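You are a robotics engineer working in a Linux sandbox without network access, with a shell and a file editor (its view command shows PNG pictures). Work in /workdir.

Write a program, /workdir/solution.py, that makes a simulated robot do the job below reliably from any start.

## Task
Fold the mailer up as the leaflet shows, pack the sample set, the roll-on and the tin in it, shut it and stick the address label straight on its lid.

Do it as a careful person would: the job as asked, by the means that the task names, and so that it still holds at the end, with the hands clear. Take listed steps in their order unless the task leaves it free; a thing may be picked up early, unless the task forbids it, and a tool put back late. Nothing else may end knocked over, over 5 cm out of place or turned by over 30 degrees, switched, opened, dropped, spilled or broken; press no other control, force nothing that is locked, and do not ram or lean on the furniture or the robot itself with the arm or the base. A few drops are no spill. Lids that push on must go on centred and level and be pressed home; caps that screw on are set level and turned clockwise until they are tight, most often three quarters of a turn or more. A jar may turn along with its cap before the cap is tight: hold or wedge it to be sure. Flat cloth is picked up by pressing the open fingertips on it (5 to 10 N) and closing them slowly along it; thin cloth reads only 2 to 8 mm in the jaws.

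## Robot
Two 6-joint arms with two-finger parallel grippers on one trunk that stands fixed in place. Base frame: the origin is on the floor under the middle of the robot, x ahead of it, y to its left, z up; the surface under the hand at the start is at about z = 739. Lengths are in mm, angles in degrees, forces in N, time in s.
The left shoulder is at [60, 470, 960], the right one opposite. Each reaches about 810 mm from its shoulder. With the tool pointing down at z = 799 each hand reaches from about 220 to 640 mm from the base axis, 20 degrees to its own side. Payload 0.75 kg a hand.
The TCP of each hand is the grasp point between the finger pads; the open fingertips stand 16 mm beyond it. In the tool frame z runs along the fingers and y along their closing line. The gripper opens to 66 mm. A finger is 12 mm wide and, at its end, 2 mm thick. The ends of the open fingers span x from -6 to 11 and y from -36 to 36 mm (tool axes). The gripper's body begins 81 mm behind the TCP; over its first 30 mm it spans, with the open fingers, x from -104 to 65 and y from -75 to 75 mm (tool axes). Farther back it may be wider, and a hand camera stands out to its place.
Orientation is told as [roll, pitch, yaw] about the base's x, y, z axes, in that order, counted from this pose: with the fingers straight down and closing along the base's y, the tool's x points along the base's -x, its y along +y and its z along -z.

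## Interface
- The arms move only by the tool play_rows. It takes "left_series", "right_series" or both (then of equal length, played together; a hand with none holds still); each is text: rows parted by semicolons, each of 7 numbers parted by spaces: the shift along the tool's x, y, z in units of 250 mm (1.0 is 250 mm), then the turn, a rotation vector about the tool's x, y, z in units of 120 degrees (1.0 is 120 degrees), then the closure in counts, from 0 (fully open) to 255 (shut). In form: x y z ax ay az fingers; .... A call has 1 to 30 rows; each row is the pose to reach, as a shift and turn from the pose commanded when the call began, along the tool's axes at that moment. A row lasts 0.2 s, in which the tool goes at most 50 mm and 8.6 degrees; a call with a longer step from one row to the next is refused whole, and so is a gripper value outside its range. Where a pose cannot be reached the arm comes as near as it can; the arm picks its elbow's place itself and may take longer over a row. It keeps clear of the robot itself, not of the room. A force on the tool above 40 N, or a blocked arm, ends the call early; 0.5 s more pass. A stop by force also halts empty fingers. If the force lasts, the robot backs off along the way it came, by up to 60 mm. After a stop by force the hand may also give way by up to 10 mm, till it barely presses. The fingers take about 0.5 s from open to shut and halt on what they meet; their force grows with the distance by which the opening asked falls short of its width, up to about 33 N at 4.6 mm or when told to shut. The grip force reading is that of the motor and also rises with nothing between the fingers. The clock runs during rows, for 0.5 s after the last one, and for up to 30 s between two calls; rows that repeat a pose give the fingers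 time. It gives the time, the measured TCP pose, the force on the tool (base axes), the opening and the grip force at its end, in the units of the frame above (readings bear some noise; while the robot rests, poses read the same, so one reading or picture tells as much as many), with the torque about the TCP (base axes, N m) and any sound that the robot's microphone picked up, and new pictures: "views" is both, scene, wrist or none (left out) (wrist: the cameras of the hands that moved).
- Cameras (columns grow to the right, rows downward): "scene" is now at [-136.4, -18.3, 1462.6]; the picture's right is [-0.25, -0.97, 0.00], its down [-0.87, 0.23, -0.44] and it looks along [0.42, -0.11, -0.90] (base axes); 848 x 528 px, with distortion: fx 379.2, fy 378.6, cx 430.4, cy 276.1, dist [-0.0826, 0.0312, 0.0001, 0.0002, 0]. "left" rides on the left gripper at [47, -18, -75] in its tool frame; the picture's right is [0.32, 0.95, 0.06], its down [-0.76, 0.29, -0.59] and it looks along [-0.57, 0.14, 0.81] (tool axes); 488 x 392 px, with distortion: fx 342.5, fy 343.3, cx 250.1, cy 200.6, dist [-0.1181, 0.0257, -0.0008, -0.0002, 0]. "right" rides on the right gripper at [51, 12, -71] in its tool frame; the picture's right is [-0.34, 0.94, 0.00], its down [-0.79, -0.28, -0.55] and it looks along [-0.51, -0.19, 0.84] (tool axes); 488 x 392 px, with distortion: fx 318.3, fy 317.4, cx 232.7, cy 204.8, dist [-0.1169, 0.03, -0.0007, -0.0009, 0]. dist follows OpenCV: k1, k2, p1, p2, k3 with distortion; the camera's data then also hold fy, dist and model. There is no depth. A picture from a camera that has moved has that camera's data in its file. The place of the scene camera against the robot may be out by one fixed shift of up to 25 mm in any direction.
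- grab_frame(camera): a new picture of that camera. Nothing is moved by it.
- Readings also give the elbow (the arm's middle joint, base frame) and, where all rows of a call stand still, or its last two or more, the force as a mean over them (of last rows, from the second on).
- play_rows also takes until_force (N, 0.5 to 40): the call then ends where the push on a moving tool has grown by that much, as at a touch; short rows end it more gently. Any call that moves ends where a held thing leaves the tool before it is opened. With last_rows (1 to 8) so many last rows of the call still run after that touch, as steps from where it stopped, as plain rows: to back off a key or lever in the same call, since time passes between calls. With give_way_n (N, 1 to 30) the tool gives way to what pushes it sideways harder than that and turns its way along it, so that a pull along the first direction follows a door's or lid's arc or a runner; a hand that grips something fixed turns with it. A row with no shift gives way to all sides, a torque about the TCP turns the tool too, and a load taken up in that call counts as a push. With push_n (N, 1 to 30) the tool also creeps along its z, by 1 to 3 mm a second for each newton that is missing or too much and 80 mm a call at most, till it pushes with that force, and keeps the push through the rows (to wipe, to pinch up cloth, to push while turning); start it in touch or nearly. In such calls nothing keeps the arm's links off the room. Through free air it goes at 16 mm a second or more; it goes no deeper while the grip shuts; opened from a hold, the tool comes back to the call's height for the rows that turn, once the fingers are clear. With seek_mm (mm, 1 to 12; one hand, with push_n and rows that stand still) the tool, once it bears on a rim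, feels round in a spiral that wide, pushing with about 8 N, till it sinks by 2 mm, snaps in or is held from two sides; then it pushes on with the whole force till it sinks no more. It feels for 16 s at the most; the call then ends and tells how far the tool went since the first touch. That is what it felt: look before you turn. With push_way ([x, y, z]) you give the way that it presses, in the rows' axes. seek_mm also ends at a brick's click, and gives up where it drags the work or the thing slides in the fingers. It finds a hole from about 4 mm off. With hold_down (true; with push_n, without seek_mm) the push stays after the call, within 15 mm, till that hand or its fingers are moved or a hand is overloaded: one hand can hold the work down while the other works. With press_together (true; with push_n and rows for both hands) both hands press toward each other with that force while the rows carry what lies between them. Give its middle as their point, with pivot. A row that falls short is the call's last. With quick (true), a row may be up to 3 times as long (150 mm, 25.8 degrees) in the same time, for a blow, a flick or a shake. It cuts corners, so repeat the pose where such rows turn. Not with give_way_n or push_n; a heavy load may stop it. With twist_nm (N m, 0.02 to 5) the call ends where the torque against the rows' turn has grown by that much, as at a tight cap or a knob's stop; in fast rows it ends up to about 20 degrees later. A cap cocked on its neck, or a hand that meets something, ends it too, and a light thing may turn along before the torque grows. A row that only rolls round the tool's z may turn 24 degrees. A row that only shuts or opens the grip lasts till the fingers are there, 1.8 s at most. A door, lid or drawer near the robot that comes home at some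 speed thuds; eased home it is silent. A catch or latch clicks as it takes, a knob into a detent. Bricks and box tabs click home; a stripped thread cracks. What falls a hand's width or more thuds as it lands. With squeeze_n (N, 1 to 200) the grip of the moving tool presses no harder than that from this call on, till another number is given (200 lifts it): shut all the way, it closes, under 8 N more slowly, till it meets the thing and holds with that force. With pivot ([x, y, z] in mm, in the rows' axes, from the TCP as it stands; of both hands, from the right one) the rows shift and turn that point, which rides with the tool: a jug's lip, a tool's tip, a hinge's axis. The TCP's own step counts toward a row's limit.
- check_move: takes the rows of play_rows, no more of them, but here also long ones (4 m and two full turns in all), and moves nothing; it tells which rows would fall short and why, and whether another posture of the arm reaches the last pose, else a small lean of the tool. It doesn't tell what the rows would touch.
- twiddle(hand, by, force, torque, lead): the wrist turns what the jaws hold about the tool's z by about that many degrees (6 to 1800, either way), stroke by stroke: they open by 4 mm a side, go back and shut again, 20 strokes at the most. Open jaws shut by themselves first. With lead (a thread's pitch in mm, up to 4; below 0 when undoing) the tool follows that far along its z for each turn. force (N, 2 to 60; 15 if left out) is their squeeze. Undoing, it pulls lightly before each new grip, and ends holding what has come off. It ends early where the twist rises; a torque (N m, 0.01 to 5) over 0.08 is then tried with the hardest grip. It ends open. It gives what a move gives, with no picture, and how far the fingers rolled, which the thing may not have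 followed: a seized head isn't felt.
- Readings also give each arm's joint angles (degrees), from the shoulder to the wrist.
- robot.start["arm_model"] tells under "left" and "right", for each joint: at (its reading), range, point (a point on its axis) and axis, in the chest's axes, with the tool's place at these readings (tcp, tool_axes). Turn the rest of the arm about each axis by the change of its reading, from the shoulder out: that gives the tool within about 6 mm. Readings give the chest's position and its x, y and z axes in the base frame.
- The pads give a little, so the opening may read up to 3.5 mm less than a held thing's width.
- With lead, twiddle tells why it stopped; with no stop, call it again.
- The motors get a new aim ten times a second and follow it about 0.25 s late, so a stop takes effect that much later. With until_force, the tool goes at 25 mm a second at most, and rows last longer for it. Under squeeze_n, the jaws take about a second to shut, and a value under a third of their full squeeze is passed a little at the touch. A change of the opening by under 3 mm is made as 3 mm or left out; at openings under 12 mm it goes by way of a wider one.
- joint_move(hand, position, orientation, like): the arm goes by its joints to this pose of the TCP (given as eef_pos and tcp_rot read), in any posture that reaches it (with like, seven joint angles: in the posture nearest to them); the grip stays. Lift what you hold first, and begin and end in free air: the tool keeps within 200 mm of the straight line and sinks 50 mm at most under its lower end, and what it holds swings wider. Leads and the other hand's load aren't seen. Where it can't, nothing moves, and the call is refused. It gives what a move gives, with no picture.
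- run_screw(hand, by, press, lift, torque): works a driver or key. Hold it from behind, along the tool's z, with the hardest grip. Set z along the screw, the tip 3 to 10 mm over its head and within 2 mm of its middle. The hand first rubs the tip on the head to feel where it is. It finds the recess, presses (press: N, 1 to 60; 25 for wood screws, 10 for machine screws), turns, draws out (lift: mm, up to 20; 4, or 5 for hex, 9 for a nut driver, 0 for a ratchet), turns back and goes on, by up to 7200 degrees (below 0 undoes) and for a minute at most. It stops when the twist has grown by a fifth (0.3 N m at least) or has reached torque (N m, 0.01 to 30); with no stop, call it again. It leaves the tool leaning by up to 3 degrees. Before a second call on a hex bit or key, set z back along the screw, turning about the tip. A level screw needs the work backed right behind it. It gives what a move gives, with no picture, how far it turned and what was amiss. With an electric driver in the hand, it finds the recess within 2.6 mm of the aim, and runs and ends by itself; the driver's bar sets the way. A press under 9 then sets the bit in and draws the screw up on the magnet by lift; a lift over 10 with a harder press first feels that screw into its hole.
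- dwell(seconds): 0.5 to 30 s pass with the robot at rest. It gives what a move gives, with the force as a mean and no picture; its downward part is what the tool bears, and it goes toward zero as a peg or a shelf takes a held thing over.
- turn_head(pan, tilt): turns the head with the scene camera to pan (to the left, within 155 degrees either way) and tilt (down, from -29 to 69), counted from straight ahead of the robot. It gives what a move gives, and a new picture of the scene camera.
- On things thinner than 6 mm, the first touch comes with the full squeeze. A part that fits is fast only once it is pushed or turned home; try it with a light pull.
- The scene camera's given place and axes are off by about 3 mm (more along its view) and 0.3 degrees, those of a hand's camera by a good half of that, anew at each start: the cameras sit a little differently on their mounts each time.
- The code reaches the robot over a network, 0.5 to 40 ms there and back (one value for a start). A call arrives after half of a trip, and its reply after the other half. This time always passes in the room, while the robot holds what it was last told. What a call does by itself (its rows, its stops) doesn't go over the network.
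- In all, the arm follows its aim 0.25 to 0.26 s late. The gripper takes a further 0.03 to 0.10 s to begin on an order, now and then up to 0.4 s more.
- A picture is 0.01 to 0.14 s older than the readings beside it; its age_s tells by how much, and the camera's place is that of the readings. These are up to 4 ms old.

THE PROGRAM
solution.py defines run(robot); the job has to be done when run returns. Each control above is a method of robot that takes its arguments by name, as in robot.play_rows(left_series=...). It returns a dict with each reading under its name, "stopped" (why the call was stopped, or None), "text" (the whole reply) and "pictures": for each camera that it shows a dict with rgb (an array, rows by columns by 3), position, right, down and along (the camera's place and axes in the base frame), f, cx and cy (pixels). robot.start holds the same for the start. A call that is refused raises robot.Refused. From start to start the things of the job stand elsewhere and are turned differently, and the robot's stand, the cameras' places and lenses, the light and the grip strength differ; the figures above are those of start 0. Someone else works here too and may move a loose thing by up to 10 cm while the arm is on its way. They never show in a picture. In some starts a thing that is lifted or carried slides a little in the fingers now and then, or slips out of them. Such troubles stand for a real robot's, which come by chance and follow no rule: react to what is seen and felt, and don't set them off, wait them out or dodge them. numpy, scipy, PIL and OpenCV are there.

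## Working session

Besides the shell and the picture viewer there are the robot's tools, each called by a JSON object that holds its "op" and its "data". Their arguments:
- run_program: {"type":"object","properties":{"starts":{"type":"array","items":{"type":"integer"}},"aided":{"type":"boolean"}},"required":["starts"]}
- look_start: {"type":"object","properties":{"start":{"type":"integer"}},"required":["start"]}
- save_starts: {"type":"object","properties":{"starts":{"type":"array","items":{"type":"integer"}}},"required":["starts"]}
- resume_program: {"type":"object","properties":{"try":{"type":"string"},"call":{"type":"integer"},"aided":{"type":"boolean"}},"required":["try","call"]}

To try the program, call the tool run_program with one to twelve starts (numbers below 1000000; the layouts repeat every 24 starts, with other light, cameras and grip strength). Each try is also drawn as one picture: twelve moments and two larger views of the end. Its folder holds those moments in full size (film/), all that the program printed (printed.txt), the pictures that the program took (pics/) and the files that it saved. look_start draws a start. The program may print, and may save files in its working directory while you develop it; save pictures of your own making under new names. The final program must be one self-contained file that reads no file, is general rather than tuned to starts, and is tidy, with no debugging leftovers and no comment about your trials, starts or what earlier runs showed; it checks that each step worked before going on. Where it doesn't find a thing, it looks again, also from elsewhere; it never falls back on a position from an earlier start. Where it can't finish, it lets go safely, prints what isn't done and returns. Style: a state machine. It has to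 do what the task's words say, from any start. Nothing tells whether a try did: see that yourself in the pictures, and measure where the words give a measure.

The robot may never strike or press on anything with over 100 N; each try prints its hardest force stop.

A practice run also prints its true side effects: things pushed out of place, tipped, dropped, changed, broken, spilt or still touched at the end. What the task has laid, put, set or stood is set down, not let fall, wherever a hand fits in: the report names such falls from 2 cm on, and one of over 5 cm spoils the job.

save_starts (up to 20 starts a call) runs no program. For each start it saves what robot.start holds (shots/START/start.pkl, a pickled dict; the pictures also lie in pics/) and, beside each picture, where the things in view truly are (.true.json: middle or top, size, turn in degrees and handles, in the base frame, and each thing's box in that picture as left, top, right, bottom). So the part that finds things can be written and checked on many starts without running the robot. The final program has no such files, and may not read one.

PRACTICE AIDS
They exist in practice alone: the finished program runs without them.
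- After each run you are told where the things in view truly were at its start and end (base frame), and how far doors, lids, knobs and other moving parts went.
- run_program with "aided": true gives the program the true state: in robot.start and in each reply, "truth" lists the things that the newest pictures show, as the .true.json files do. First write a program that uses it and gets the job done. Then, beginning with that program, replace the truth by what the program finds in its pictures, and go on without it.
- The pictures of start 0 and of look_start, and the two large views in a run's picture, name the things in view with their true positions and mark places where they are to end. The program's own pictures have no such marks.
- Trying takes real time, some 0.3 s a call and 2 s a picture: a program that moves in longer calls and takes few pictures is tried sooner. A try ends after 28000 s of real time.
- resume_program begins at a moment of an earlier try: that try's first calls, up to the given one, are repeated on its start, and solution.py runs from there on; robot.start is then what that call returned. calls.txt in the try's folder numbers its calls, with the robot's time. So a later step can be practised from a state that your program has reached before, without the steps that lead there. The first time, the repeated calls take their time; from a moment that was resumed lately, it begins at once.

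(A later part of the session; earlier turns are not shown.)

```bash
cd /workdir; ls dev dev/src; wc -l dev/src/*
```

```text
dev:
S.py
__pycache__
blank.py
build.py
cal0.pkl
cal1.pkl
clr.py
core.py
crop.py
d1.py
d2.py
d3.py
des.py
e_.py
ed.py
exp.py
exp_drag.py
exp_full.py
exp_peel.py
fin
harness.py
l0.py
l1.py
lab.py
last
lines.pkl
loader.py
mont.py
o1
o2
old_hands3.py
old_hands7.py
old_harness7.py
ov
p2.sh
pre1.py
q1.py
q2.py
q3.py
q4.py
show
sim.py
solution_068.py
src
t1.py
t10.py
t11.py
t12.py
t13.py
t14.py
t15.py
t16.py
t17.py
t17b.py
t18.py
t19.py
t2.py
t20.py
t21.py
t22.py
t23.py
t24.py
t25.py
t25m.py
t26.py
t27.py
t28.py
t29.py
t3.py
t30.py
t31.py
t32.py
t32b.py
t33.py
t34.py
t35.py
t36.py
t37.py
t37b.py
t38.py
t39.py
t4.py
t40.py
t41.py
t42.py
t43.py
t44.py
t45.py
t46.py
t47.py
t48.py
t49.py
t5.py
t50.py
t51.py
t52.py
t53.py
t54.py
t55.py
t56.py
t6.py
t7.py
t8.py
t9.py
top.py
viz.py

dev/src:
10_core.py
15_pictures.py
20_mailer.py
30_motion.py
40_finding.py
50_eyes.py
60_hands.py
70_carrying.py
80_job.py
   155 dev/src/10_core.py
   146 dev/src/15_pictures.py
   160 dev/src/20_mailer.py
   295 dev/src/30_motion.py
   275 dev/src/40_finding.py
   178 dev/src/50_eyes.py
   496 dev/src/60_hands.py
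   380 dev/src/70_carrying.py
   276 dev/src/80_job.py
  2361 total
```

```bash
cd /workdir/dev; cat src/70_carrying.py
```

```text
# ---------------------------------------------------------------- the goods and the label

TABLE = Grid((190, -200), (700, 460), 4)
GOODS_SQUEEZE = 12
PACKING_RAKES = (15, 21, 9)
PARKING_RAKES = (20, 10, 30, 0, 40, -15)
# Spins (against the heading of the lean) and leans at which the pads, and not the fingers' smooth sides, bear on a top.
SLIDING_ATTITUDES = ((180, 28), (0, 28), (-90, 28), (-90, 48), (90, 48), (-90, 62))
PACKING_WIDTH = 152
PACKING_MIDDLE = 1
PACKING_TILT = 15
LABEL_SPOT = (2, -17)
LABEL_FREE_END = 26.7
PEELING_LEANS = range(65, 10, -5)
LID_HEIGHT = 72


def room_around(polygons):
    """How far (mm) each cell of the table is from the nearest of these outlines."""
    return np.minimum(cv2.distanceTransform(1 - TABLE.cover(polygons), cv2.DIST_L2, 5) * TABLE.step, 99)


def room_for(solid, yaw, room):
    """The least room under the solid, for each cell of the table on which it might be set."""
    footprint = Grid((-64, -64), (65, 65), TABLE.step).cover([solid.moved(spot(0, 0, yaw)).corners()])
    return cv2.erode(np.float32(room), footprint)


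def unwound(place):
    """The heading of a place, counted within the range through which the left wrist can roll."""
    return wrap(heading(place[:3, 0]) + 30) - 30


def lies_about(solid, place):
    """Whether a solid lies as near to a place as it could be put."""
    distance, angle = gap(solid.place, place)
    return distance < 10 and (solid.round or abs(wrap(angle, 180)) < 12)


def overstep(solid):
    """How far (mm) one of the packed goods juts into the room that the lid's wings and tuck flap need."""
    u, v, _ = solid.corners().T
    return max(np.abs(v).max() - 83, -u.min() - 52)


def swept(outlines, *places):
    """The outlines at many stages of a slide through these places."""
    return [apply(blend(a, b, t), np.insert(outline, 2, 0, 1))
            for a, b in zip(places, places[1:]) for t in np.linspace(0, 1, 12) for outline in outlines]


class Carrying(Hands):
    """The left hand's work with the goods."""

    def plan_parking(self, needed, wanted):
        """The moves that get all goods out of the room that is needed now and, if they can, out of that wanted later."""
        points, needed, wanted = TABLE.points(), room_around(needed), room_around(wanted)
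        to_leaflet = -15 - apply(inverse(self.eyes.leaflet), points)[..., 1]
        awkward = (np.interp(points[..., 0], (266, 274, 500, 540), (9000, 70, 20, 0)) + 9000 * (to_leaflet < 36)
                   + np.interp(apply(inverse(self.eyes.table_edge), points)[..., 1], (-50, -33, -29), (0, 30, 9000)))

        def in_the_way(solid):
            under = TABLE.cover([solid.corners()]) > 0
            return 9000 * (needed[under].min(initial=99) < 7) + 1500 * (wanted[under].min(initial=99) < 7)

        def spots(solid, others):
            room = np.minimum.reduce([needed, room_around(other.corners() for other in others) - 4, to_leaflet])
            for yaw, least_x in ((90, 0), (125, 305), (130, 592)):
                reach = np.linalg.norm(TABLE.xy + 60 * vec(cos(yaw), sin(yaw)) - self.arms["left"].shoulder, axis=-1)
                cost = (100 + awkward + 9000 * (points[..., 0] < least_x) + np.interp(reach, (450, 560, 572, 580), (0, 80, 300, 9000))
                        + np.interp(room_for(solid, yaw, room), (0, 7, 14, 30), (9000, 900, 30, 0))
                        + np.interp(room_for(solid, yaw, wanted), (8, 14), (1500, 0)))
                if cost.min() < 9000:
                    yield cost.min(), spot(*TABLE.xy.reshape(-1, 2)[cost.argmin()], yaw)

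        def plans(waiting, parked):
            yield sum(map(in_the_way, waiting.values())), []
            for name, solid in waiting.items():
                rest = {key: other for key, other in waiting.items() if key != name}
                for cost, place in spots(solid, [*rest.values(), *parked]):
                    more, moves = cheapest(plans(rest, [*parked, solid.moved(place)]))
                    yield cost + more, moves if lies_about(solid, place) else [(name, place), *moves]

        return cheapest(plans(self.eyes.goods, []))[1]

    def grasp(self, solid, rake):
        axes = attitude() @ turn("y", rake)
        return fingertip_at((0, 0, 3 + 6 * abs(sin(rake))), axes, min(solid.size[1] + 16, FULL_OPENING)).carried(solid.place)

    def viewpoint(self, way):
        """Back from a way and tipped, so that the hand's camera sees all that will lie between the fingers."""
        return Way(way.pose @ pose((0, 0, -160), turn("y", 12)) @ pose((0, 0, 75)), FULL_OPENING)

    def turning(self, solid, place, rake, point):
        """The ways that turn a grasped solid, at a point in the air, till it lies as at this place."""
        return [self.grasp(solid.moved(pose(point, turn("z", yaw))), rake) for yaw in np.linspace(unwound(solid.place), unwound(place), 3)]

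    def choose_grasp(self, name, solid, rakes, onward):
        """The hand's yaw against the solid, and its rake, with which it can be taken and carried along the onward ways."""
        arm, options = self.arms["left"], []
        yaws = itertools.product(range(0, 360, 20), [0]) if solid.round else itertools.product((0, 180), (0, -10, 10))
        for (yaw, skew), (rank, rake) in itertools.product(yaws, enumerate(rakes)):
            turned = solid.turned(yaw + skew)
            way = self.grasp(turned, rake)
            clearance = min(self.clearance(way, name), self.clearance(self.viewpoint(way), name))
            if clearance > 4 and arm.angles_for(way.pose, vec(30, 50, 70, 0, 50, 30 + unwound(turned.place)))[1] < 1:
                ways = [self.viewpoint(way), way, *onward(turned, rake)]
                turning = sum(gap(a.pose, b.pose)[1] for a, b in zip(ways, ways[1:]))
                options.append((rank + abs(skew) + turning / 60 - min(clearance, 15), (yaw + skew, rake), ways))
        options.sort(key=lambda option: option[0])
        return next((choice for _, choice, ways in options if self.can_come_over(*ways)), None)

    def can_come_over(self, way, *then):
        return self.arms["left"].can_follow([self.station("left", way), self.round_lid("left", way), way, *then])

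    def come_over(self, way, *then):
        """Takes the hand from its station to a way, round the mailer's upright lid."""
        self.prepare("left", self.round_lid("left", way), way, *then)
        self.rig.move("left", self.round_lid("left", way), way)

    def look_closely(self, name):
        """Finds one of the goods with the left hand's camera, or else from elsewhere. Tells if it lay as expected."""
        expected, picture = self.eyes.goods[name], self.eyes.picture("left")
        found = self.eyes.search_near(expected, picture, 40)
        if not found:
            self.leave("left", self.round_lid("left", self.arms["left"].aim))
        self.eyes.goods[name] = found or self.eyes.seek(name, expected, GOODS_AREA, "left", picture)
        return found

    def draw_nearer(self, name, rakes, onward):
        """Slides one of the goods with the fingertips to where it can be grasped, and gives that grasp."""
        solid, arm = self.eyes.goods[name], self.arms["left"]
        start = solid.place[:3, 3]
        low = [corners for corners in self.mailer.corners() if corners[:, 2].min() < 20]
        room = room_around(low + [other.corners() for key, other in self.eyes.goods.items() if key != name])
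        toward = heading(arm.shoulder - start[:2])

        def suits(goal, distance):
            stops = [solid.moved(blend(solid.place, goal, 1 + miss / distance)) for miss in (-12, 0)]
            return (room[TABLE.cover(swept([solid.outline], solid.place, goal)[4:]) > 0].min(initial=99) > 2
                    and apply(inverse(self.eyes.table_edge), goal[:3, 3])[1] < -35
                    and all(self.choose_grasp(name, stop, rakes, onward) for stop in stops))

        def touches(goal):
            """The fingertips on its middle or, where that is too near the robot's deck, on its far end."""
            far_end = max(apply(solid.place, np.outer((-1, 1), (solid.size[0] / 2 - 12, 0, 0))), key=lambda end: end[0])
            for point in np.add((start - 9 * unit(goal[:3, 3] - start), far_end), (0, 0, solid.height + 2)):
                for (spin, lean), way in itertools.product(SLIDING_ATTITUDES, (toward, toward - 25, 95, 75, 45, 0)):
                    yield fingertip_at(point, attitude(way + spin, lean, way))

        def slides():
            for distance, swerve in itertools.product(range(30, 181, 25), (0, -25, 25, -50, 50, -90, 90, -135, 135, 180)):
                goal = spot(distance * cos(toward + swerve), distance * sin(toward + swerve)) @ solid.place
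                for way in touches(goal) if suits(goal, distance) else ():
                    there = way.carried(goal @ inverse(solid.place))
                    ways = [way.raised(110), way, there, there.raised(60)]
                    if min(self.clearance(way, name) for way in ways) > 6 and self.can_come_over(*ways) and arm.keeps_wrist_bent(ways):
                        yield goal, ways

        goal, ways = next(slides(), (None, None))
        check(ways, f"the {name} lies where it cannot be grasped")
        self.come_over(*ways)
        self.touch_down({"left": ways[1]}, 6)
        self.drag(["left"], solid.place, goal)
        self.eyes.goods[name] = solid.moved(goal)
        self.leave("left", arm.aim.raised(5), arm.aim.raised(60), self.round_lid("left", arm.aim.raised(60)))
        return self.choose_grasp(name, self.eyes.goods[name], rakes, onward)

    def pick_up(self, name, rakes, onward):
        """Shuts the fingers on one of the goods. Gives the ways from there on."""
        arm, choice = self.arms["left"], self.choose_grasp(name, self.eyes.goods[name], rakes, onward)
        yaw, rake = choice or self.draw_nearer(name, rakes, onward)
        expected = self.eyes.goods[name]
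        way = self.grasp(expected.turned(yaw), rake)
        self.come_over(self.viewpoint(way), way, *onward(expected.turned(yaw), rake))
        seen = self.look_closely(name)
        check(seen and gap(seen.place, expected.place)[0] < 25, f"the {name} does not lie where it was")
        way = self.grasp(seen.turned(yaw), rake)
        path = [way.opened(0) for way in (way, *onward(seen.turned(yaw), rake))]
        check(self.clearance(way, name) > 2 and arm.room(arm.q, [arm.aim, *path]) > 1, f"the {name} needs another grasp")
        self.rig.move("left", way.raised(30))
        self.rig.move("left", way.raised(8), way, speed=60)
        check(arm.lag[2] < 6, f"the fingers do not pass the {name}")
        self.rig.move("left", path[0], squeeze_n=GOODS_SQUEEZE)
        self.rig.wait(1)
        check(abs(arm.opening - seen.size[1]) < 7, f"the {name} is not between the fingers")
        return path

    def carry(self, name, path):
        """Carries what the fingers hold to the end of a path and lets go. If the hand is stopped, it sets it back."""
        arm, solid = self.arms["left"], self.eyes.goods[name]
        width, arm.hold = arm.opening, Hold.GOODS
        for reached, way in enumerate(path[1:]):
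            try:
                self.rig.move("left", way, speed=120 if reached < len(path) - 3 else 50)
                check(arm.opening > width / 2, f"the {name} has slipped out of the fingers")
            except Trouble:
                arm.hold = None
                self.rig.move("left", *[Way(arm.pose)] * 5)
                if arm.opening > width / 2:
                    self.rig.move("left", *path[reached::-1], speed=60)
                self.eyes.goods[name] = solid.moved(pose((*arm.pose[:2, 3], 0), solid.place[:3, :3]))
                raise
        arm.hold = None
        self.rig.move("left", path[-1].opened(width + 5.5), squeeze_n=FULL_SQUEEZE)

    def park(self, name, place):
        def onward(solid, rake):
            there = self.grasp(solid.moved(place), rake)
            middle = np.clip((solid.place + place)[:2, 3] / 2, (380, 0), (470, 400))
            return [self.grasp(solid, rake).raised(30), *self.turning(solid, place, rake, (*middle, 30)), *map(there.raised, (30, 8, -1))]

        self.carry(name, self.pick_up(name, PARKING_RAKES, onward))
        self.eyes.goods[name] = self.eyes.goods[name].moved(place)
        way = self.arms["left"].aim
        self.rig.move("left", way.raised(30), self.viewpoint(way))
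        if self.look_closely(name):
            self.leave("left", self.round_lid("left", self.viewpoint(way)))

    def next_lane(self, width):
        """Where in the mailer the next of the goods is let go. Beside a wall it is tilted, to keep the hand off that wall."""
        spans = sorted((solid.corners()[:, 1].min(), solid.corners()[:, 1].max()) for solid in self.eyes.packed.values())
        bounds = [-PACKING_WIDTH / 2, *itertools.chain(*spans), PACKING_WIDTH / 2]
        low, high = max(zip(bounds[::2], bounds[1::2]), key=lambda free: free[1] - free[0])
        if high - low < width + 11:
            return pose((0, 0, CARD + max(solid.height for solid in self.eyes.packed.values())), turn("z", 180))
        middle = max(high - width / 2, low + width / 2, key=abs) if len(self.eyes.goods) > 1 else (low + high) / 2
        side, tilt = np.sign(middle), np.interp(abs(middle) + width / 2, (54, PACKING_WIDTH / 2), (0, PACKING_TILT))
        return pose((PACKING_MIDDLE, middle - side * width / 2, CARD), turn("x", side * tilt)) @ spot(0, side * width / 2, 180)

    def pack(self, name):
        lane = self.next_lane(self.eyes.goods[name].size[1])

        def onward(solid, rake):
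            place, lifted = self.mailer.place @ lane, self.grasp(solid, rake).raised(30)
            there, beside = self.grasp(solid.moved(place), rake), apply(self.mailer.place, (-50, 222, 125))
            return [lifted, lifted.shifted((0, max(0, beside[1] - solid.place[1, 3]), 95)), *self.turning(solid, place, rake, beside),
                    there.shifted((-8, 0, 100)), *map(there.raised, (85, 8, -1))]

        self.carry(name, self.pick_up(name, PACKING_RAKES, onward))
        self.eyes.packed[name] = self.eyes.goods.pop(name).moved(spot(*lane[:2, 3]))
        self.rig.move("left", *map(self.arms["left"].aim.raised, (25, 90)))
        self.look_inside()

    def overlooking(self):
        return self.tip((-15, 35, 195), attitude(180) @ turn("y", 24), FULL_OPENING)

    def look_inside(self):
        self.rig.move("left", self.overlooking())
        self.eyes.look_inside()
        self.leave("left", self.overlooking())

    def draw_inward(self, name):
        """While one hand holds the mailer, the other's fingertips slide one of the packed goods off the walls."""
        solid = self.eyes.packed[name]
        (u, v), yaw, limit = solid.place[:2, 3], heading(solid.place[:3, 0]), (PACKING_WIDTH - solid.size[1]) / 2 - 5
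        side = "left" if v > 0 else "right"
        goal = spot(max(u, solid.size[0] / 2 - 45), np.clip(v, -limit, limit), yaw - (not solid.round) * np.clip(wrap(yaw, 180), -10, 10))
        axes = turn("x", SIDES[side] * np.interp(abs(v), (0, 50, 70), (-15, 0, 10))) @ attitude(180) @ turn("y", PACKING_RAKES[0])
        way = self.tip((np.clip(u, -8, 4), np.clip(v, -72, 72), CARD + solid.height + 2), axes)
        beside = way.shifted((-40, SIDES[side] * 150, 110))
        self.hold_wall_top(OTHER[side])
        self.prepare(side, beside, way.raised(110), way)
        self.rig.move(side, beside)
        self.touch_down({side: way}, 6)
        self.drag([side], self.mailer.place @ solid.place, self.mailer.place @ goal)
        self.eyes.packed[name] = solid.moved(goal)
        self.leave(side, *map(self.arms[side].aim.raised, (5, 110)), beside)
        self.release(OTHER[side])
        self.prepare("left", self.overlooking())
        self.look_inside()


class Labelling(Hands):
    """Takes the label off its feeder and sticks it on the lid."""

    lean = None
    laid = False

    def laying(self, u, z, opening=0.0):
        return self.tip((LABEL_SPOT[0] + u, LABEL_SPOT[1], z), attitude(-90, 62, 180), opening)

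    def dabbing(self, u):
        return self.tip((LABEL_SPOT[0] + u, LABEL_SPOT[1], LID_HEIGHT + 1), attitude(-90, 30, 90))

    def inspect_label(self):
        """Looks at the label in the right hand with the left hand's camera. Gives how it is shifted and turned in the fingers."""
        arm = self.arms["right"]
        pinch = arm.pose @ pose((0, 0, FINGERTIP), attitude(-90, 90, 180).T)
        fit = fit_held_label(self.eyes.label, pinch, self.eyes.picture("left"))
        if fit.support < 0.5:
            arm.hold = None
            raise Trouble("the label is not in the fingers")
        return spot(*fit.values[:3])

    def peeling(self, lean):
        """The ways that come under the label's free end, bend it up till it is pinched, and draw it off."""
        axes, label, bent = attitude(-90, lean, 180), self.eyes.label, np.interp(lean, (15, 65), (74, 18))

        def lifting(bend, gap=0.0):
            edge = vec(LABEL_FREE_END * (1 - cos(bend)) - LABEL.size[0] / 2, 0, label.height + LABEL_FREE_END * sin(bend))
            opening = np.interp(bent - bend, (0, 18, 58), (0, 24, 50))
            return fingertip_at(edge + axes @ (0, -gap, LABEL.size[0] / 2 - LABEL_GRIP), axes, opening, -1).carried(label.place)

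        under, shut = lifting(0, 8), lifting(bent)
        away = [shut.shifted(label.place[:3, :3] @ shift) for shift in ((-10, 0, 2), (-20, 0, 16), (-26, 0, 66))]
        return [shut.withdrawn(40).raised(30).opened(FULL_OPENING), under.withdrawn(25), under], [*map(lifting, steps(0, bent, 6)), shut], away

    def pinch(self):
        """Pinches the label's free end. The hand lies as flat as the robot's deck and the arm's reach allow."""
        def suits(lean):
            ways = sum(self.peeling(lean), [])
            ways.insert(0, self.station("right", ways[0]))
            return min(map(self.clearance, ways)) > 0 and arm.can_follow(ways) and arm.keeps_wrist_bent(ways)

        arm = self.arms["right"]
        self.lean = next(filter(suits, PEELING_LEANS), None)
        check(self.lean, "the label is out of reach")
        near, pinch, away = self.peeling(self.lean)
        self.prepare("right", *near, *pinch, *away)
        self.rig.move("right", near[0])
        seen = self.eyes.search_near(self.eyes.label, self.eyes.picture("right"), 30)
        check(seen, "the label is no longer where it was")
        self.eyes.label = self.eyes.label.moved(blend(self.eyes.label.place, seen.place, 0.5))
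        near, pinch, _ = self.peeling(self.lean)
        self.rig.move("right", *near[1:], speed=80)
        try:
            self.rig.move("right", *pinch, speed=30)
        finally:
            arm.hold = Hold.LABEL if arm.opening < 5 else None
        check(arm.hold, "the fingers have not shut on the label")

    def peel(self):
        self.rig.move("right", *self.peeling(self.lean)[-1], speed=30)

    def stick(self):
        """The right hand lays the label on the lid, and lets go once the left hand has pressed the far end on."""
        arm, keys = self.arms["right"], ((-20, 150), (-20, 128), (-20, 115), (-23, 98), (-26, 88), (-28, 79))
        down = [self.laying(*key) for key in keys]
        self.prepare("left", self.dabbing(25).withdrawn(105), self.dabbing(25))
        self.rig.move("left", self.dabbing(25).withdrawn(105))
        self.eyes.observe("left")
        if arm.room(arm.q, [arm.aim, *down]) < 2:
            self.rig.swing("right", [self.station("right", down[0]), *down])
        self.rig.move("right", *(self.laying(*key) for key in keys[:2]))
        pinch = self.mailer.place @ spot(LABEL_SPOT[0] - LABEL_GRIP, LABEL_SPOT[1])
        correction = pinch @ inverse(self.inspect_label()) @ inverse(pinch)

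        def laying(*key):
            return self.laying(*key).carried(correction)

        self.rig.move("right", *(laying(*key) for key in keys[1:]), speed=30)
        self.dab(25)
        self.rig.move("right", laying(-28, 80, 6), laying(-28, 82, 14), laying(-28, 82, 14))
        arm.hold, self.laid = None, True
        self.rig.move("right", laying(-45, 82, 14), speed=20)
        self.leave("right", laying(-45, 150, 14))
        self.rig.move("left", self.arms["left"].aim.raised(12))

    def smooth(self):
        """Presses the laid label on along its length. Gives where it lies on the mailer."""
        above = self.dabbing(0).withdrawn(110)
        if gap(self.arms["left"].pose, above.pose)[0] > 150:
            self.prepare("left", above, self.dabbing(0))
            self.rig.move("left", above)
        for u in (0, -27):
            self.dab(u)
            self.rig.move("left", self.dabbing(u).raised(12))
        self.rig.move("left", above)
        self.eyes.observe("left", "lid")
        expected = replace(self.eyes.label, place=self.mailer.place @ spot(*LABEL_SPOT), height=LID_HEIGHT)
        seen = self.eyes.search_near(expected, self.eyes.picture("left"), 40)
        self.leave("left", above)
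        seen = seen or self.eyes.search_near(expected, self.eyes.picture("scene"), 40)
        check(seen, "the label is not seen on the lid")
        return inverse(self.mailer.place) @ seen.place

    def dab(self, u):
        way = self.dabbing(u)
        self.rig.move("left", way.raised(11), way.raised(3), way, way.pushing((0, 0, -5)), speed=80)
```

```bash
cd /workdir/dev; cat src/80_job.py; cat src/30_motion.py
```

```text
# ---------------------------------------------------------------- the job

State = Enum("State", "MEASURE SURVEY LAY_OUT START_BACK_WALL MOVE_UP START_FRONT_WALL FOLD_FRONT_WALL "
                      "FOLD_RIGHT_EARS ROLL_RIGHT_SIDE FOLD_LEFT_EARS ROLL_LEFT_SIDE PACK CLEAR_WALLS FOLD_LID_FLAPS SHUT "
                      "PEEL_LABEL STICK_LABEL SMOOTH_LABEL DONE GIVE_UP")
PARTS = {"folding the mailer": State.ROLL_LEFT_SIDE, "packing the goods": State.PACK, "shutting the lid": State.SHUT,
         "sticking the label on": State.SMOOTH_LABEL}
TRIES = 6
MOST_VISITS = 20
LEFT_SIDE_PLACE = spot(385, -10)
PACKING_PLACE = spot(379, -7)


class Job:
    """The state machine. Each state's method does what is still missing of its step, checks it and names the next state."""

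    def __init__(self, rig, eyes):
        self.rig, self.eyes = rig, eyes
        self.folding, self.carrying, self.labelling = (work(rig, eyes) for work in (Folding, Carrying, Labelling))
        self.state = State.MEASURE
        self.visits, self.failures, self.tab_clicks = Counter(), Counter(), Counter()

    def run(self):
        while self.state not in (State.DONE, State.GIVE_UP):
            reached = self.state
            self.step()
        if self.state == State.GIVE_UP:
            self.let_go(SIDES)
            print("Not done:", ", ".join(part for part, last in PARTS.items() if reached.value <= last.value))

    def step(self):
        state = self.state
        self.visits[state] += 1
        try:
            self.state = getattr(self, state.name.lower())()
        except Trouble as trouble:
            print(f"{state.name}: {trouble}")
            self.failures[state] += 1
            self.let_go(side for side, arm in self.rig.arms.items() if not arm.hold)
        if self.failures[state] >= TRIES or self.visits[self.state] >= MOST_VISITS:
            self.state = State.GIVE_UP

    def let_go(self, sides):
        for side in sides:
            try:
                self.folding.release(side)
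            except Trouble as trouble:
                print(f"letting go: {trouble}")

    def fold(self, name):
        return self.eyes.mailer.folds[name]

    def check_fold(self, name, least, most=180):
        check(least <= self.fold(name) <= most, f"the {name} stands at {self.fold(name):.0f} degrees")

    def check_shut(self):
        self.check_fold("lid", 87)
        check(self.eyes.mailer.tucked_in(), "the tuck flap is outside the front wall")

    def lies_at(self, place, distance=14, angle=5):
        return np.all(np.less(gap(self.eyes.mailer.place, place), (distance, angle)))

    def places(self):
        """Where the mailer is to lie while it is flat, while its walls are raised, and while its right side is rolled."""
        feeder = replace(LABEL, size=vec(142, 120), place=self.eyes.label.place @ spot(31, 0)).edges()[0]
        edge = self.eyes.table_edge[1, 3]
        flat = spot(min(305, -apply(inverse(self.eyes.leaflet), (322, -65, 0))[1]), min(-65, max(edge - 340, feeder[:, 1].max() + 160)))
        beside_feeder = (feeder[:, 1] + np.interp(feeder[:, 0], (385, 420), (375, 295))).max()
        return flat, spot(395, min(40, edge - 175)), spot(398, max(40, beside_feeder))

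    def slide(self, place):
        for _ in range(3):
            if not self.lies_at(place):
                self.folding.slide_blank(place)
        check(self.lies_at(place), "the blank has not followed the fingers")

    def measure(self):
        for side in SIDES:
            self.eyes.clear_view(side)
        self.eyes.find_blank()
        self.eyes.calibrate_arms()
        return State.SURVEY

    def survey(self):
        self.eyes.survey_table()
        return State.LAY_OUT

    def lay_out(self):
        """Parks the goods, one at a time, and slides the blank square in front of the robot."""
        self.eyes.observe()
        self.eyes.review_goods()
        flat, *later = self.places()
        blank = [panel.outline for panel in PANELS.values()]
        low_parts = [rectangle(225, 330) - (17, 0), rectangle(120, 500)]
        wanted = swept(blank + [rectangle(70, 400) + (95, 0)], flat, flat) + swept(low_parts, flat, *later, LEFT_SIDE_PLACE)
        square = self.lies_at(flat)
        moves = self.carrying.plan_parking(wanted if square else swept(blank, self.eyes.mailer.place, flat), wanted)
        if moves:
            self.carrying.park(*moves[0])
        elif square:
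            return State.START_BACK_WALL
        else:
            self.slide(flat)
        return State.LAY_OUT

    def start_back_wall(self):
        if self.fold("left back ear") < 9:
            self.folding.hold_down("right", (48, -20, CARD), attitude(-90), 26)
            self.folding.crank_back_ear()
            self.check_fold("left back ear", 9)
        self.folding.hold_down("right", (-10, -20, CARD), attitude(-90), 20)
        self.folding.lift_back_wall()
        self.check_fold("back wall", 30)
        return State.MOVE_UP

    def move_up(self):
        self.slide(self.places()[1])
        return State.START_FRONT_WALL

    def start_front_wall(self):
        self.folding.lift_front_wall()
        self.check_fold("front wall", 14)
        return State.FOLD_FRONT_WALL

    def fold_front_wall(self):
        self.folding.hold_down("left", (-5, 162, CARD), attitude(90, 18, 90), 20, FULL_OPENING)
        self.folding.fold_front_wall(152)
        self.check_fold("front wall", 78, 102)
        return State.FOLD_RIGHT_EARS

    def hold_back_wall(self):
        """Sees to it that the left hand holds the back wall upright, with room for the right hand beside the mailer."""
        if self.rig.arms["left"].hold == Hold.BACK_WALL and self.fold("back wall") < 80:
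            self.folding.release("left")
        if self.rig.arms["left"].hold != Hold.BACK_WALL:
            self.folding.hold_down("right", (-22, -55, CARD), attitude(-90), 20)
            self.folding.hold_back_wall()
            self.folding.release("right")
        self.eyes.find_label()
        self.eyes.observe()
        if not self.lies_at(self.places()[2], 8, 3):
            self.folding.slide_held("left", self.places()[2])
        self.check_fold("back wall", 80)

    def hold_front_wall(self):
        if self.rig.arms["right"].hold != Hold.FRONT_WALL:
            self.folding.hold_front_wall()

    def fold_ears(self, side):
        for end, motion in (("back", self.folding.roll_back_ear), ("front", self.folding.twist_front_ear)):
            if self.fold(f"{side} {end} ear") < 68:
                motion(side, 155)
                self.check_fold(f"{side} {end} ear", 68)

    def roll_side(self, side):
        outer = side + " outer wall"
        if self.failures[self.state]:
            self.eyes.observe(None, outer, side + " wall top", outer)
        if self.fold(outer) < 25:
            self.folding.raise_side(side, 6 + 2 * min(2, self.failures[self.state]))
            self.check_fold(outer, 25)
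        if self.fold(outer) < 82 or not self.tab_clicks[side]:
            clicks = self.rig.clicks
            try:
                self.folding.roll_side(side, LEFT_SIDE_PLACE)
                if self.rig.clicks == clicks:
                    self.folding.latch_side(side)
                self.folding.seat_side(side)
            finally:
                self.tab_clicks[side] += self.rig.clicks - clicks
        check(self.tab_clicks[side], f"the {side} tabs have not clicked in")
        self.check_fold(outer, 82)

    def fold_right_ears(self):
        self.hold_back_wall()
        self.fold_ears("right")
        if self.fold("front wall") < 82.5:
            self.folding.twist_front_ear("right", 135)
        return State.ROLL_RIGHT_SIDE

    def roll_right_side(self):
        self.hold_back_wall()
        self.roll_side("right")
        return State.FOLD_LEFT_EARS

    def fold_left_ears(self):
        self.hold_front_wall()
        self.fold_ears("left")
        return State.ROLL_LEFT_SIDE

    def roll_left_side(self):
        self.hold_front_wall()
        self.roll_side("left")
        return State.PACK

    def put_in_place(self, distance, angle):
        """Slides the open mailer back within reach of both hands if it has strayed too far."""
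        self.eyes.observe()
        if not self.lies_at(PACKING_PLACE, distance, angle):
            self.folding.release("left")
            self.hold_front_wall()
            self.folding.slide_held("right", PACKING_PLACE)

    def pack(self):
        """Packs one of the goods. If it can, the light roll-on goes last, so that the fingers do not nudge it later."""
        def effort(name):
            solid = self.eyes.goods[name]
            graspable = self.carrying.choose_grasp(name, solid, PACKING_RAKES, lambda *_: [])
            return not graspable, name == "roll-on", np.linalg.norm(solid.place[:2, 3] - self.rig.arms["left"].shoulder)

        self.put_in_place(18, 7)
        if self.rig.arms["right"].hold:
            self.folding.release("right")
            self.eyes.observe()
        self.eyes.review_goods()
        self.eyes.note_packed()
        if self.eyes.goods:
            self.carrying.pack(min(self.eyes.goods, key=effort))
        return State.PACK if self.eyes.goods else State.CLEAR_WALLS

    def clear_walls(self):
        name = max(self.eyes.packed, key=lambda name: overstep(self.eyes.packed[name]))
        if overstep(self.eyes.packed[name]) < 0 or self.visits[self.state] > len(GOODS):
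            return State.FOLD_LID_FLAPS
        self.carrying.draw_inward(name)
        return State.CLEAR_WALLS

    def fold_lid_flaps(self):
        self.put_in_place(14, 5)
        for side in SIDES:
            wing = side + " lid wing"
            if self.fold(wing) < 86:
                self.folding.hold_wall_top(OTHER[side])
                if self.fold(wing) < 55:
                    self.folding.twist_wing(side, 134)
                    self.check_fold(wing, 55)
                self.folding.roll_wing(side, 157 + 3 * min(2, self.failures[self.state]))
                self.check_fold(wing, 86)
        self.folding.hold_wall_top("left")
        self.folding.twist_tuck(100)
        self.check_fold("tuck flap", 40)
        return State.SHUT

    def shut(self):
        self.eyes.observe(None, "lid", "tuck flap", "lid")
        if self.fold("lid") < 66 or not self.eyes.mailer.tucked_in():
            self.folding.hold_wall_top("left")
            self.folding.tuck_in()
            self.folding.release("left")
        self.folding.press_lid()
        self.check_shut()
        return State.PEEL_LABEL

    def peel_label(self):
        if self.rig.arms["right"].hold != Hold.LABEL:
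            self.eyes.find_label()
            self.labelling.pinch()
        self.labelling.peel()
        return State.STICK_LABEL

    def stick_label(self):
        if self.rig.arms["right"].hold != Hold.LABEL:
            return State.SMOOTH_LABEL if self.labelling.laid else State.PEEL_LABEL
        self.labelling.stick()
        return State.SMOOTH_LABEL

    def smooth_label(self):
        place = self.labelling.smooth()
        self.check_shut()
        check(abs(heading(place[:3, 0])) < 6, "the label is not straight")
        return State.DONE


def run(robot):
    rig = Rig(robot)
    Job(rig, Eyes(rig)).run()
# ---------------------------------------------------------------- moving the arms

class Trouble(Exception):
    """A step did not work."""


class Refusal(Trouble):
    """The robot would not take a call."""


def check(condition, complaint):
    if not condition:
        raise Trouble(complaint)


Hold = Enum("Hold", "PRESS FRONT_WALL BACK_WALL GOODS LABEL")
# Low and high corners of the gripper's rail, motor, two cameras and wrist, in the tool's axes.
HAND_BOXES = (((-22, -75, -97), (17, 75, -73)), ((-36, -50, -97), (0, 50, -85)), ((-117, -23, -135), (10, 23, -95)),
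              ((38, -28, -95), (68, 28, -70)), ((-30, -30, -220), (30, 30, -135)))
HAND_BODY = np.concatenate([list(itertools.product(*map(steps, low, high, [14] * 3))) for low, high in HAND_BOXES])


def hand_points(opening):
    """Points all over the hand, in the tool's axes."""
    return np.concatenate([HAND_BODY, [(x * (6 + 0.35 * back), y * (opening / 2 + 2 + 0.35 * back), FINGERTIP - back)
                                       for x in (-1, 0, 1) for y in (-1, 1) for back in range(0, 70, 11)]])


@dataclass
class Way:
    """A pose of the TCP, with the opening of the jaws and the force that the tool is to exert there."""

    pose: np.ndarray
    opening: float = 0.0
    push: np.ndarray = field(default_factory=lambda: np.zeros(3))

    def carried(self, T):
        return Way(T @ self.pose, self.opening, T[:3, :3] @ self.push)

    def shifted(self, shift):
        return Way(pose(shift) @ self.pose, self.opening)

    def raised(self, height):
        return self.shifted((0, 0, height))

    def withdrawn(self, distance):
        return self.shifted(-distance * self.pose[:3, 2])

    def opened(self, opening):
        return replace(self, opening=opening)

    def pushing(self, force):
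        return replace(self, push=np.array(force, float))

    def toward(self, other, t):
        return Way(blend(self.pose, other.pose, t), self.opening + (other.opening - self.opening) * t,
                   self.push + (other.push - self.push) * t)


def attitude(spin=0.0, lean=0.0, toward=0.0):
    """Tool axes: pointing down, spun about the upright, the wrist then leant toward a compass heading."""
    return turn((-sin(toward), cos(toward), 0), lean) @ turn("z", spin) @ TOOL_DOWN


def fingertip_at(point, axes, opening=0.0, finger=0):
    """The way that puts the end of one finger's pad (-1, +1), or the middle between them (0), on a point."""
    return Way(pose(point, axes) @ pose((0, -finger * opening / 2, -FINGERTIP)), opening)


class Arm:
    """One arm. Aims are true poses over the table; commands lead them by the sag and friction of the joints."""

    SAG = vec(0, 0.28, 0.1, 0, 0, 0)
    SAG_PER_LEVER = vec(0, 3.15, 2.45, 3.0, 1.6, 0)
    FRICTION = vec(0.32, 0.02, 0.36, 0.3, 0.2, 0.35)
    FRICTION_PER_LEVER = vec(0, 1.8, 0.75, 0, 0, 0)
    GIVE = vec(0.8, 0.2, 0.28, 0.7, 1.0, 5.0)

    def __init__(self, start, side):
        self.side = side
        self.joints = Kinematics(start, side)
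        self.footing = pose((0, 0, -ROUGH_TABLE_HEIGHT))
        self.offsets = np.zeros(6)
        self.shoulder = self.joints.points[0, :2]
        self.hold = None
        self.read(start)
        self.camera = inverse(self.reading) @ Picture(start["pictures"][side]).T
        self.command = self.reading
        self.aim = Way(self.pose, self.opening)

    def read(self, reply):
        self.reading = read_pose(reply, self.side)
        self.q = self.joints.solve(self.reading, np.array(reply[self.side + "_joint angles"])[self.joints.used])[0]
        self.force = np.array(reply[self.side + "_force"])
        self.opening = reply[self.side + "_opening"]

    def pose_at(self, q):
        return self.footing @ self.joints.forward(q + self.offsets)[0]

    @property
    def pose(self):
        return self.pose_at(self.q)

    @property
    def holding(self):
        """The command that keeps the arm where it is, as after a stop."""
        return self.joints.forward(self.q + self.lead(self.q, np.zeros(3))[0])[0]

    @property
    def lag(self):
        return self.pose[:3, 3] - self.aim.pose[:3, 3]

    def angles_for(self, T, near):
        q, miss = self.joints.solve(inverse(self.footing) @ T, near + self.offsets)
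        return q - self.offsets, miss

    def lead(self, q, push):
        """How far the command has to lead each joint to stand at q, and how much more to move it."""
        tool, points, axes = self.joints.forward(q)
        speeds = np.cross(axes, tool[:3, 3] - points) / 1000
        wrist = np.cross(axes, points[4] - points)[:, 2] / 1000 * (np.arange(6) < 3)
        lever = (wrist + speeds[:, 2]) / 2
        return (self.SAG + self.SAG_PER_LEVER * lever + self.GIVE * (speeds @ push),
                self.FRICTION + self.FRICTION_PER_LEVER * np.abs(lever))

    def commands(self, ways):
        q = self.q
        lead, friction = self.lead(q, self.aim.push)
        sense = np.clip((self.joints.solve(self.command, q)[0] - lead - q) / friction, -1, 1)
        before = self.angles_for(self.aim.pose, q)[0] + lead
        commands = []
        for way in ways:
            q, miss = self.angles_for(way.pose, q)
            if miss > 2:
                raise Trouble(f"the {self.side} arm does not reach {way.pose[:3, 3].round()}")
            lead, friction = self.lead(q, way.push)
            sense = np.clip(sense + (q + lead - before) / 0.12, -1, 1)
            before = q + lead
            low, high = self.joints.range.T
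            commands.append(self.joints.forward(np.clip(before + friction * sense, low + 1, high - 1))[0])
        return commands

    def room(self, q, ways):
        """How far (degrees, up to 20) the joints stay from their limits when they follow these ways from q."""
        room, (low, high) = 20.0, self.joints.range.T
        for way in in_rows({self.side: ways}, {self.side: ways[0]}, 400, 20)[self.side]:
            previous, (q, miss) = q, self.angles_for(way.pose, q)
            room = min(room, (q - low).min() - miss, (high - q).min() - miss, 80 - np.abs(q - previous).max(), 20 - 20 * miss)
            if room < 0:
                break
        return room

    def postures(self, ways):
        """Joint angles at the first of these ways from which all of them can be followed, each with its room."""
        for wrist in ((0, 50, 0), (0, 50, 120), (0, 50, -120), (0, -40, 0), (0, -40, 120), (0, -40, -120)):
            q = self.angles_for(ways[0].pose, vec(45, 35, 85, *wrist))[0]
            room = self.room(q, ways)
            if room > 1:
                yield q, room

    def can_follow(self, ways):
        return any(room > 2.5 for _, room in self.postures(ways))

    def posture_for(self, ways):
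        postures = list(self.postures(ways))
        check(postures, f"the {self.side} arm has no posture for {ways[-1].pose[:3, 3].round()}")
        return max(postures, key=lambda posture: posture[1] - np.abs(posture[0] - self.q).max() / 40)[0]

    def keeps_wrist_bent(self, ways):
        """Whether the wrist stays well off straight along these ways; there it would have to whirl round."""
        q = self.posture_for(ways)
        for way in in_rows({self.side: ways}, {self.side: ways[0]}, 50)[self.side]:
            q = self.angles_for(way.pose, q)[0]
            if abs(q[4] + self.offsets[4]) < 10:
                return False
        return True


def in_rows(paths, starts, speed, swing=6.5):
    """Cuts the paths of one or both hands, way by way in step, into rows of 0.2 s."""
    rows = {side: [] for side in paths}
    last = dict(starts)
    for i in range(max(map(len, paths.values()))):
        goal = {side: path[min(i, len(path) - 1)] for side, path in paths.items()}
        count = 1
        for side in paths:
            distance, angle = gap(last[side].pose, goal[side].pose)
            count = max(count, math.ceil(distance / (0.2 * speed) - 0.01), math.ceil(angle / swing - 0.01))
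        for side in paths:
            rows[side] += [last[side].toward(goal[side], (k + 1) / count) for k in range(count)]
        last = goal
    return rows


def shortfall(reply):
    """What a reply tells of rows that were out of reach by more than a little."""
    text = " ".join(f"{key}: {value}" for key, value in reply.items() if "out of reach" in key)
    misses = np.array(re.findall(r"short by ([\d.]+) mm and ([\d.]+) degrees", text), float)
    return "" if misses.size and np.all(misses < (6, 3)) else text


class Rig:
    """Both arms, and the calls that move them."""

    def __init__(self, robot):
        self.robot = robot
        self.arms = {side: Arm(robot.start, side) for side in SIDES}
        self.reply = robot.start
        self.clicks = 0

    def call(self, control, **arguments):
        try:
            self.reply = getattr(self.robot, control)(**arguments)
        except self.robot.Refused as refusal:
            raise Refusal(f"{control} was refused: {refusal}") from None
        self.clicks += str(self.reply.get("heard")).count("click")
        for side, arm in self.arms.items():
            if side + "_eef_pos" in self.reply:
                arm.read(self.reply)
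        return self.reply

    def wait(self, seconds):
        self.call("dwell", seconds=seconds)

    def move(self, side, *ways, speed=160, **options):
        self.move_both({side: ways}, speed, **options)

    def move_both(self, paths, speed=160, **options):
        aims = in_rows(paths, {side: self.arms[side].aim for side in paths}, speed)
        rows = {side: [Way(T, way.opening) for T, way in zip(self.arms[side].commands(ways), ways)] for side, ways in aims.items()}
        while all(rows.values()):
            rows = in_rows(rows, {side: Way(self.arms[side].command, self.arms[side].aim.opening) for side in paths}, 240, 8.4)
            done = self.play({side: ways[:30] for side, ways in rows.items()}, options)
            rows = {side: ways[done:] for side, ways in rows.items()}
        for side, ways in aims.items():
            self.arms[side].aim = ways[-1]

    def play(self, rows, options):
        """Plays rows of commands and tells how many were played; card sliding out of the jaws only interrupts them."""
        series = {}
        for side, ways in rows.items():
            lines = []
            for way in ways:
                step = inverse(self.arms[side].command) @ way.pose
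                numbers = np.r_[step[:3, 3] / 250, rotvec(step[:3, :3]) / 120]
                closure = round(255 * (1 - np.clip(way.opening / FULL_OPENING, 0, 1)))
                lines.append(" ".join(f"{number:.6f}" for number in numbers) + f" {closure}")
            series[side + "_series"] = ";".join(lines)
        reply = self.call("play_rows", **series, **options)
        stopped = reply["stopped"] or shortfall(reply)
        row = re.search(r"stopped in row (\d+)", stopped)
        done = min(int(row[1]), len(lines)) if row else len(lines)
        for side, ways in rows.items():
            arm = self.arms[side]
            arm.command = arm.holding if stopped else ways[-1].pose
            arm.aim = Way(arm.pose, ways[done - 1].opening)
        if reply["stopped"]:
            self.press_again(SIDES.keys() - rows.keys())
        if stopped and ("left the tool" not in stopped or any(self.arms[side].hold == Hold.GOODS for side in rows)):
            raise Trouble(f"the move was stopped: {stopped}")
        return done

    def press_again(self, sides):
        """A stop also slackens an arm that was at rest, which then has to take up its push anew."""
        for side in sides:
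            arm = self.arms[side]
            arm.command = arm.holding
            if arm.aim.push.any():
                self.move(side, arm.aim)

    def swing(self, side, ways):
        """Goes through free air to the first of these ways, in a posture that suits all of them."""
        arm = self.arms[side]
        start, goal = arm.q, arm.posture_for(ways)
        try:
            self.move_joints(side, goal)
        except Refusal:
            for share in (0.3, 0.7, 1.0):
                self.move_joints(side, start + share * (goal - start))
        arm.aim = Way(ways[0].pose, arm.aim.opening)

    def move_joints(self, side, q):
        arm = self.arms[side]
        q = np.clip(q + arm.lead(q, np.zeros(3))[0], *(arm.joints.range + (1, -1)).T)
        command = arm.joints.forward(q)[0]
        like = np.zeros(7)
        like[arm.joints.used] = q
        orientation = Rotation.from_matrix(command[:3, :3] @ TOOL_DOWN).as_euler("xyz", degrees=True)
        reply = self.call("joint_move", hand=side, position=command[:3, 3].tolist(), orientation=orientation.tolist(),
                          like=like.tolist())
        arm.command = arm.holding if reply["stopped"] else command
        arm.aim = Way(arm.pose, arm.aim.opening)
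        if reply["stopped"]:
            self.press_again([OTHER[side]])
            raise Trouble(f"the move was stopped: {reply['stopped']}")
```

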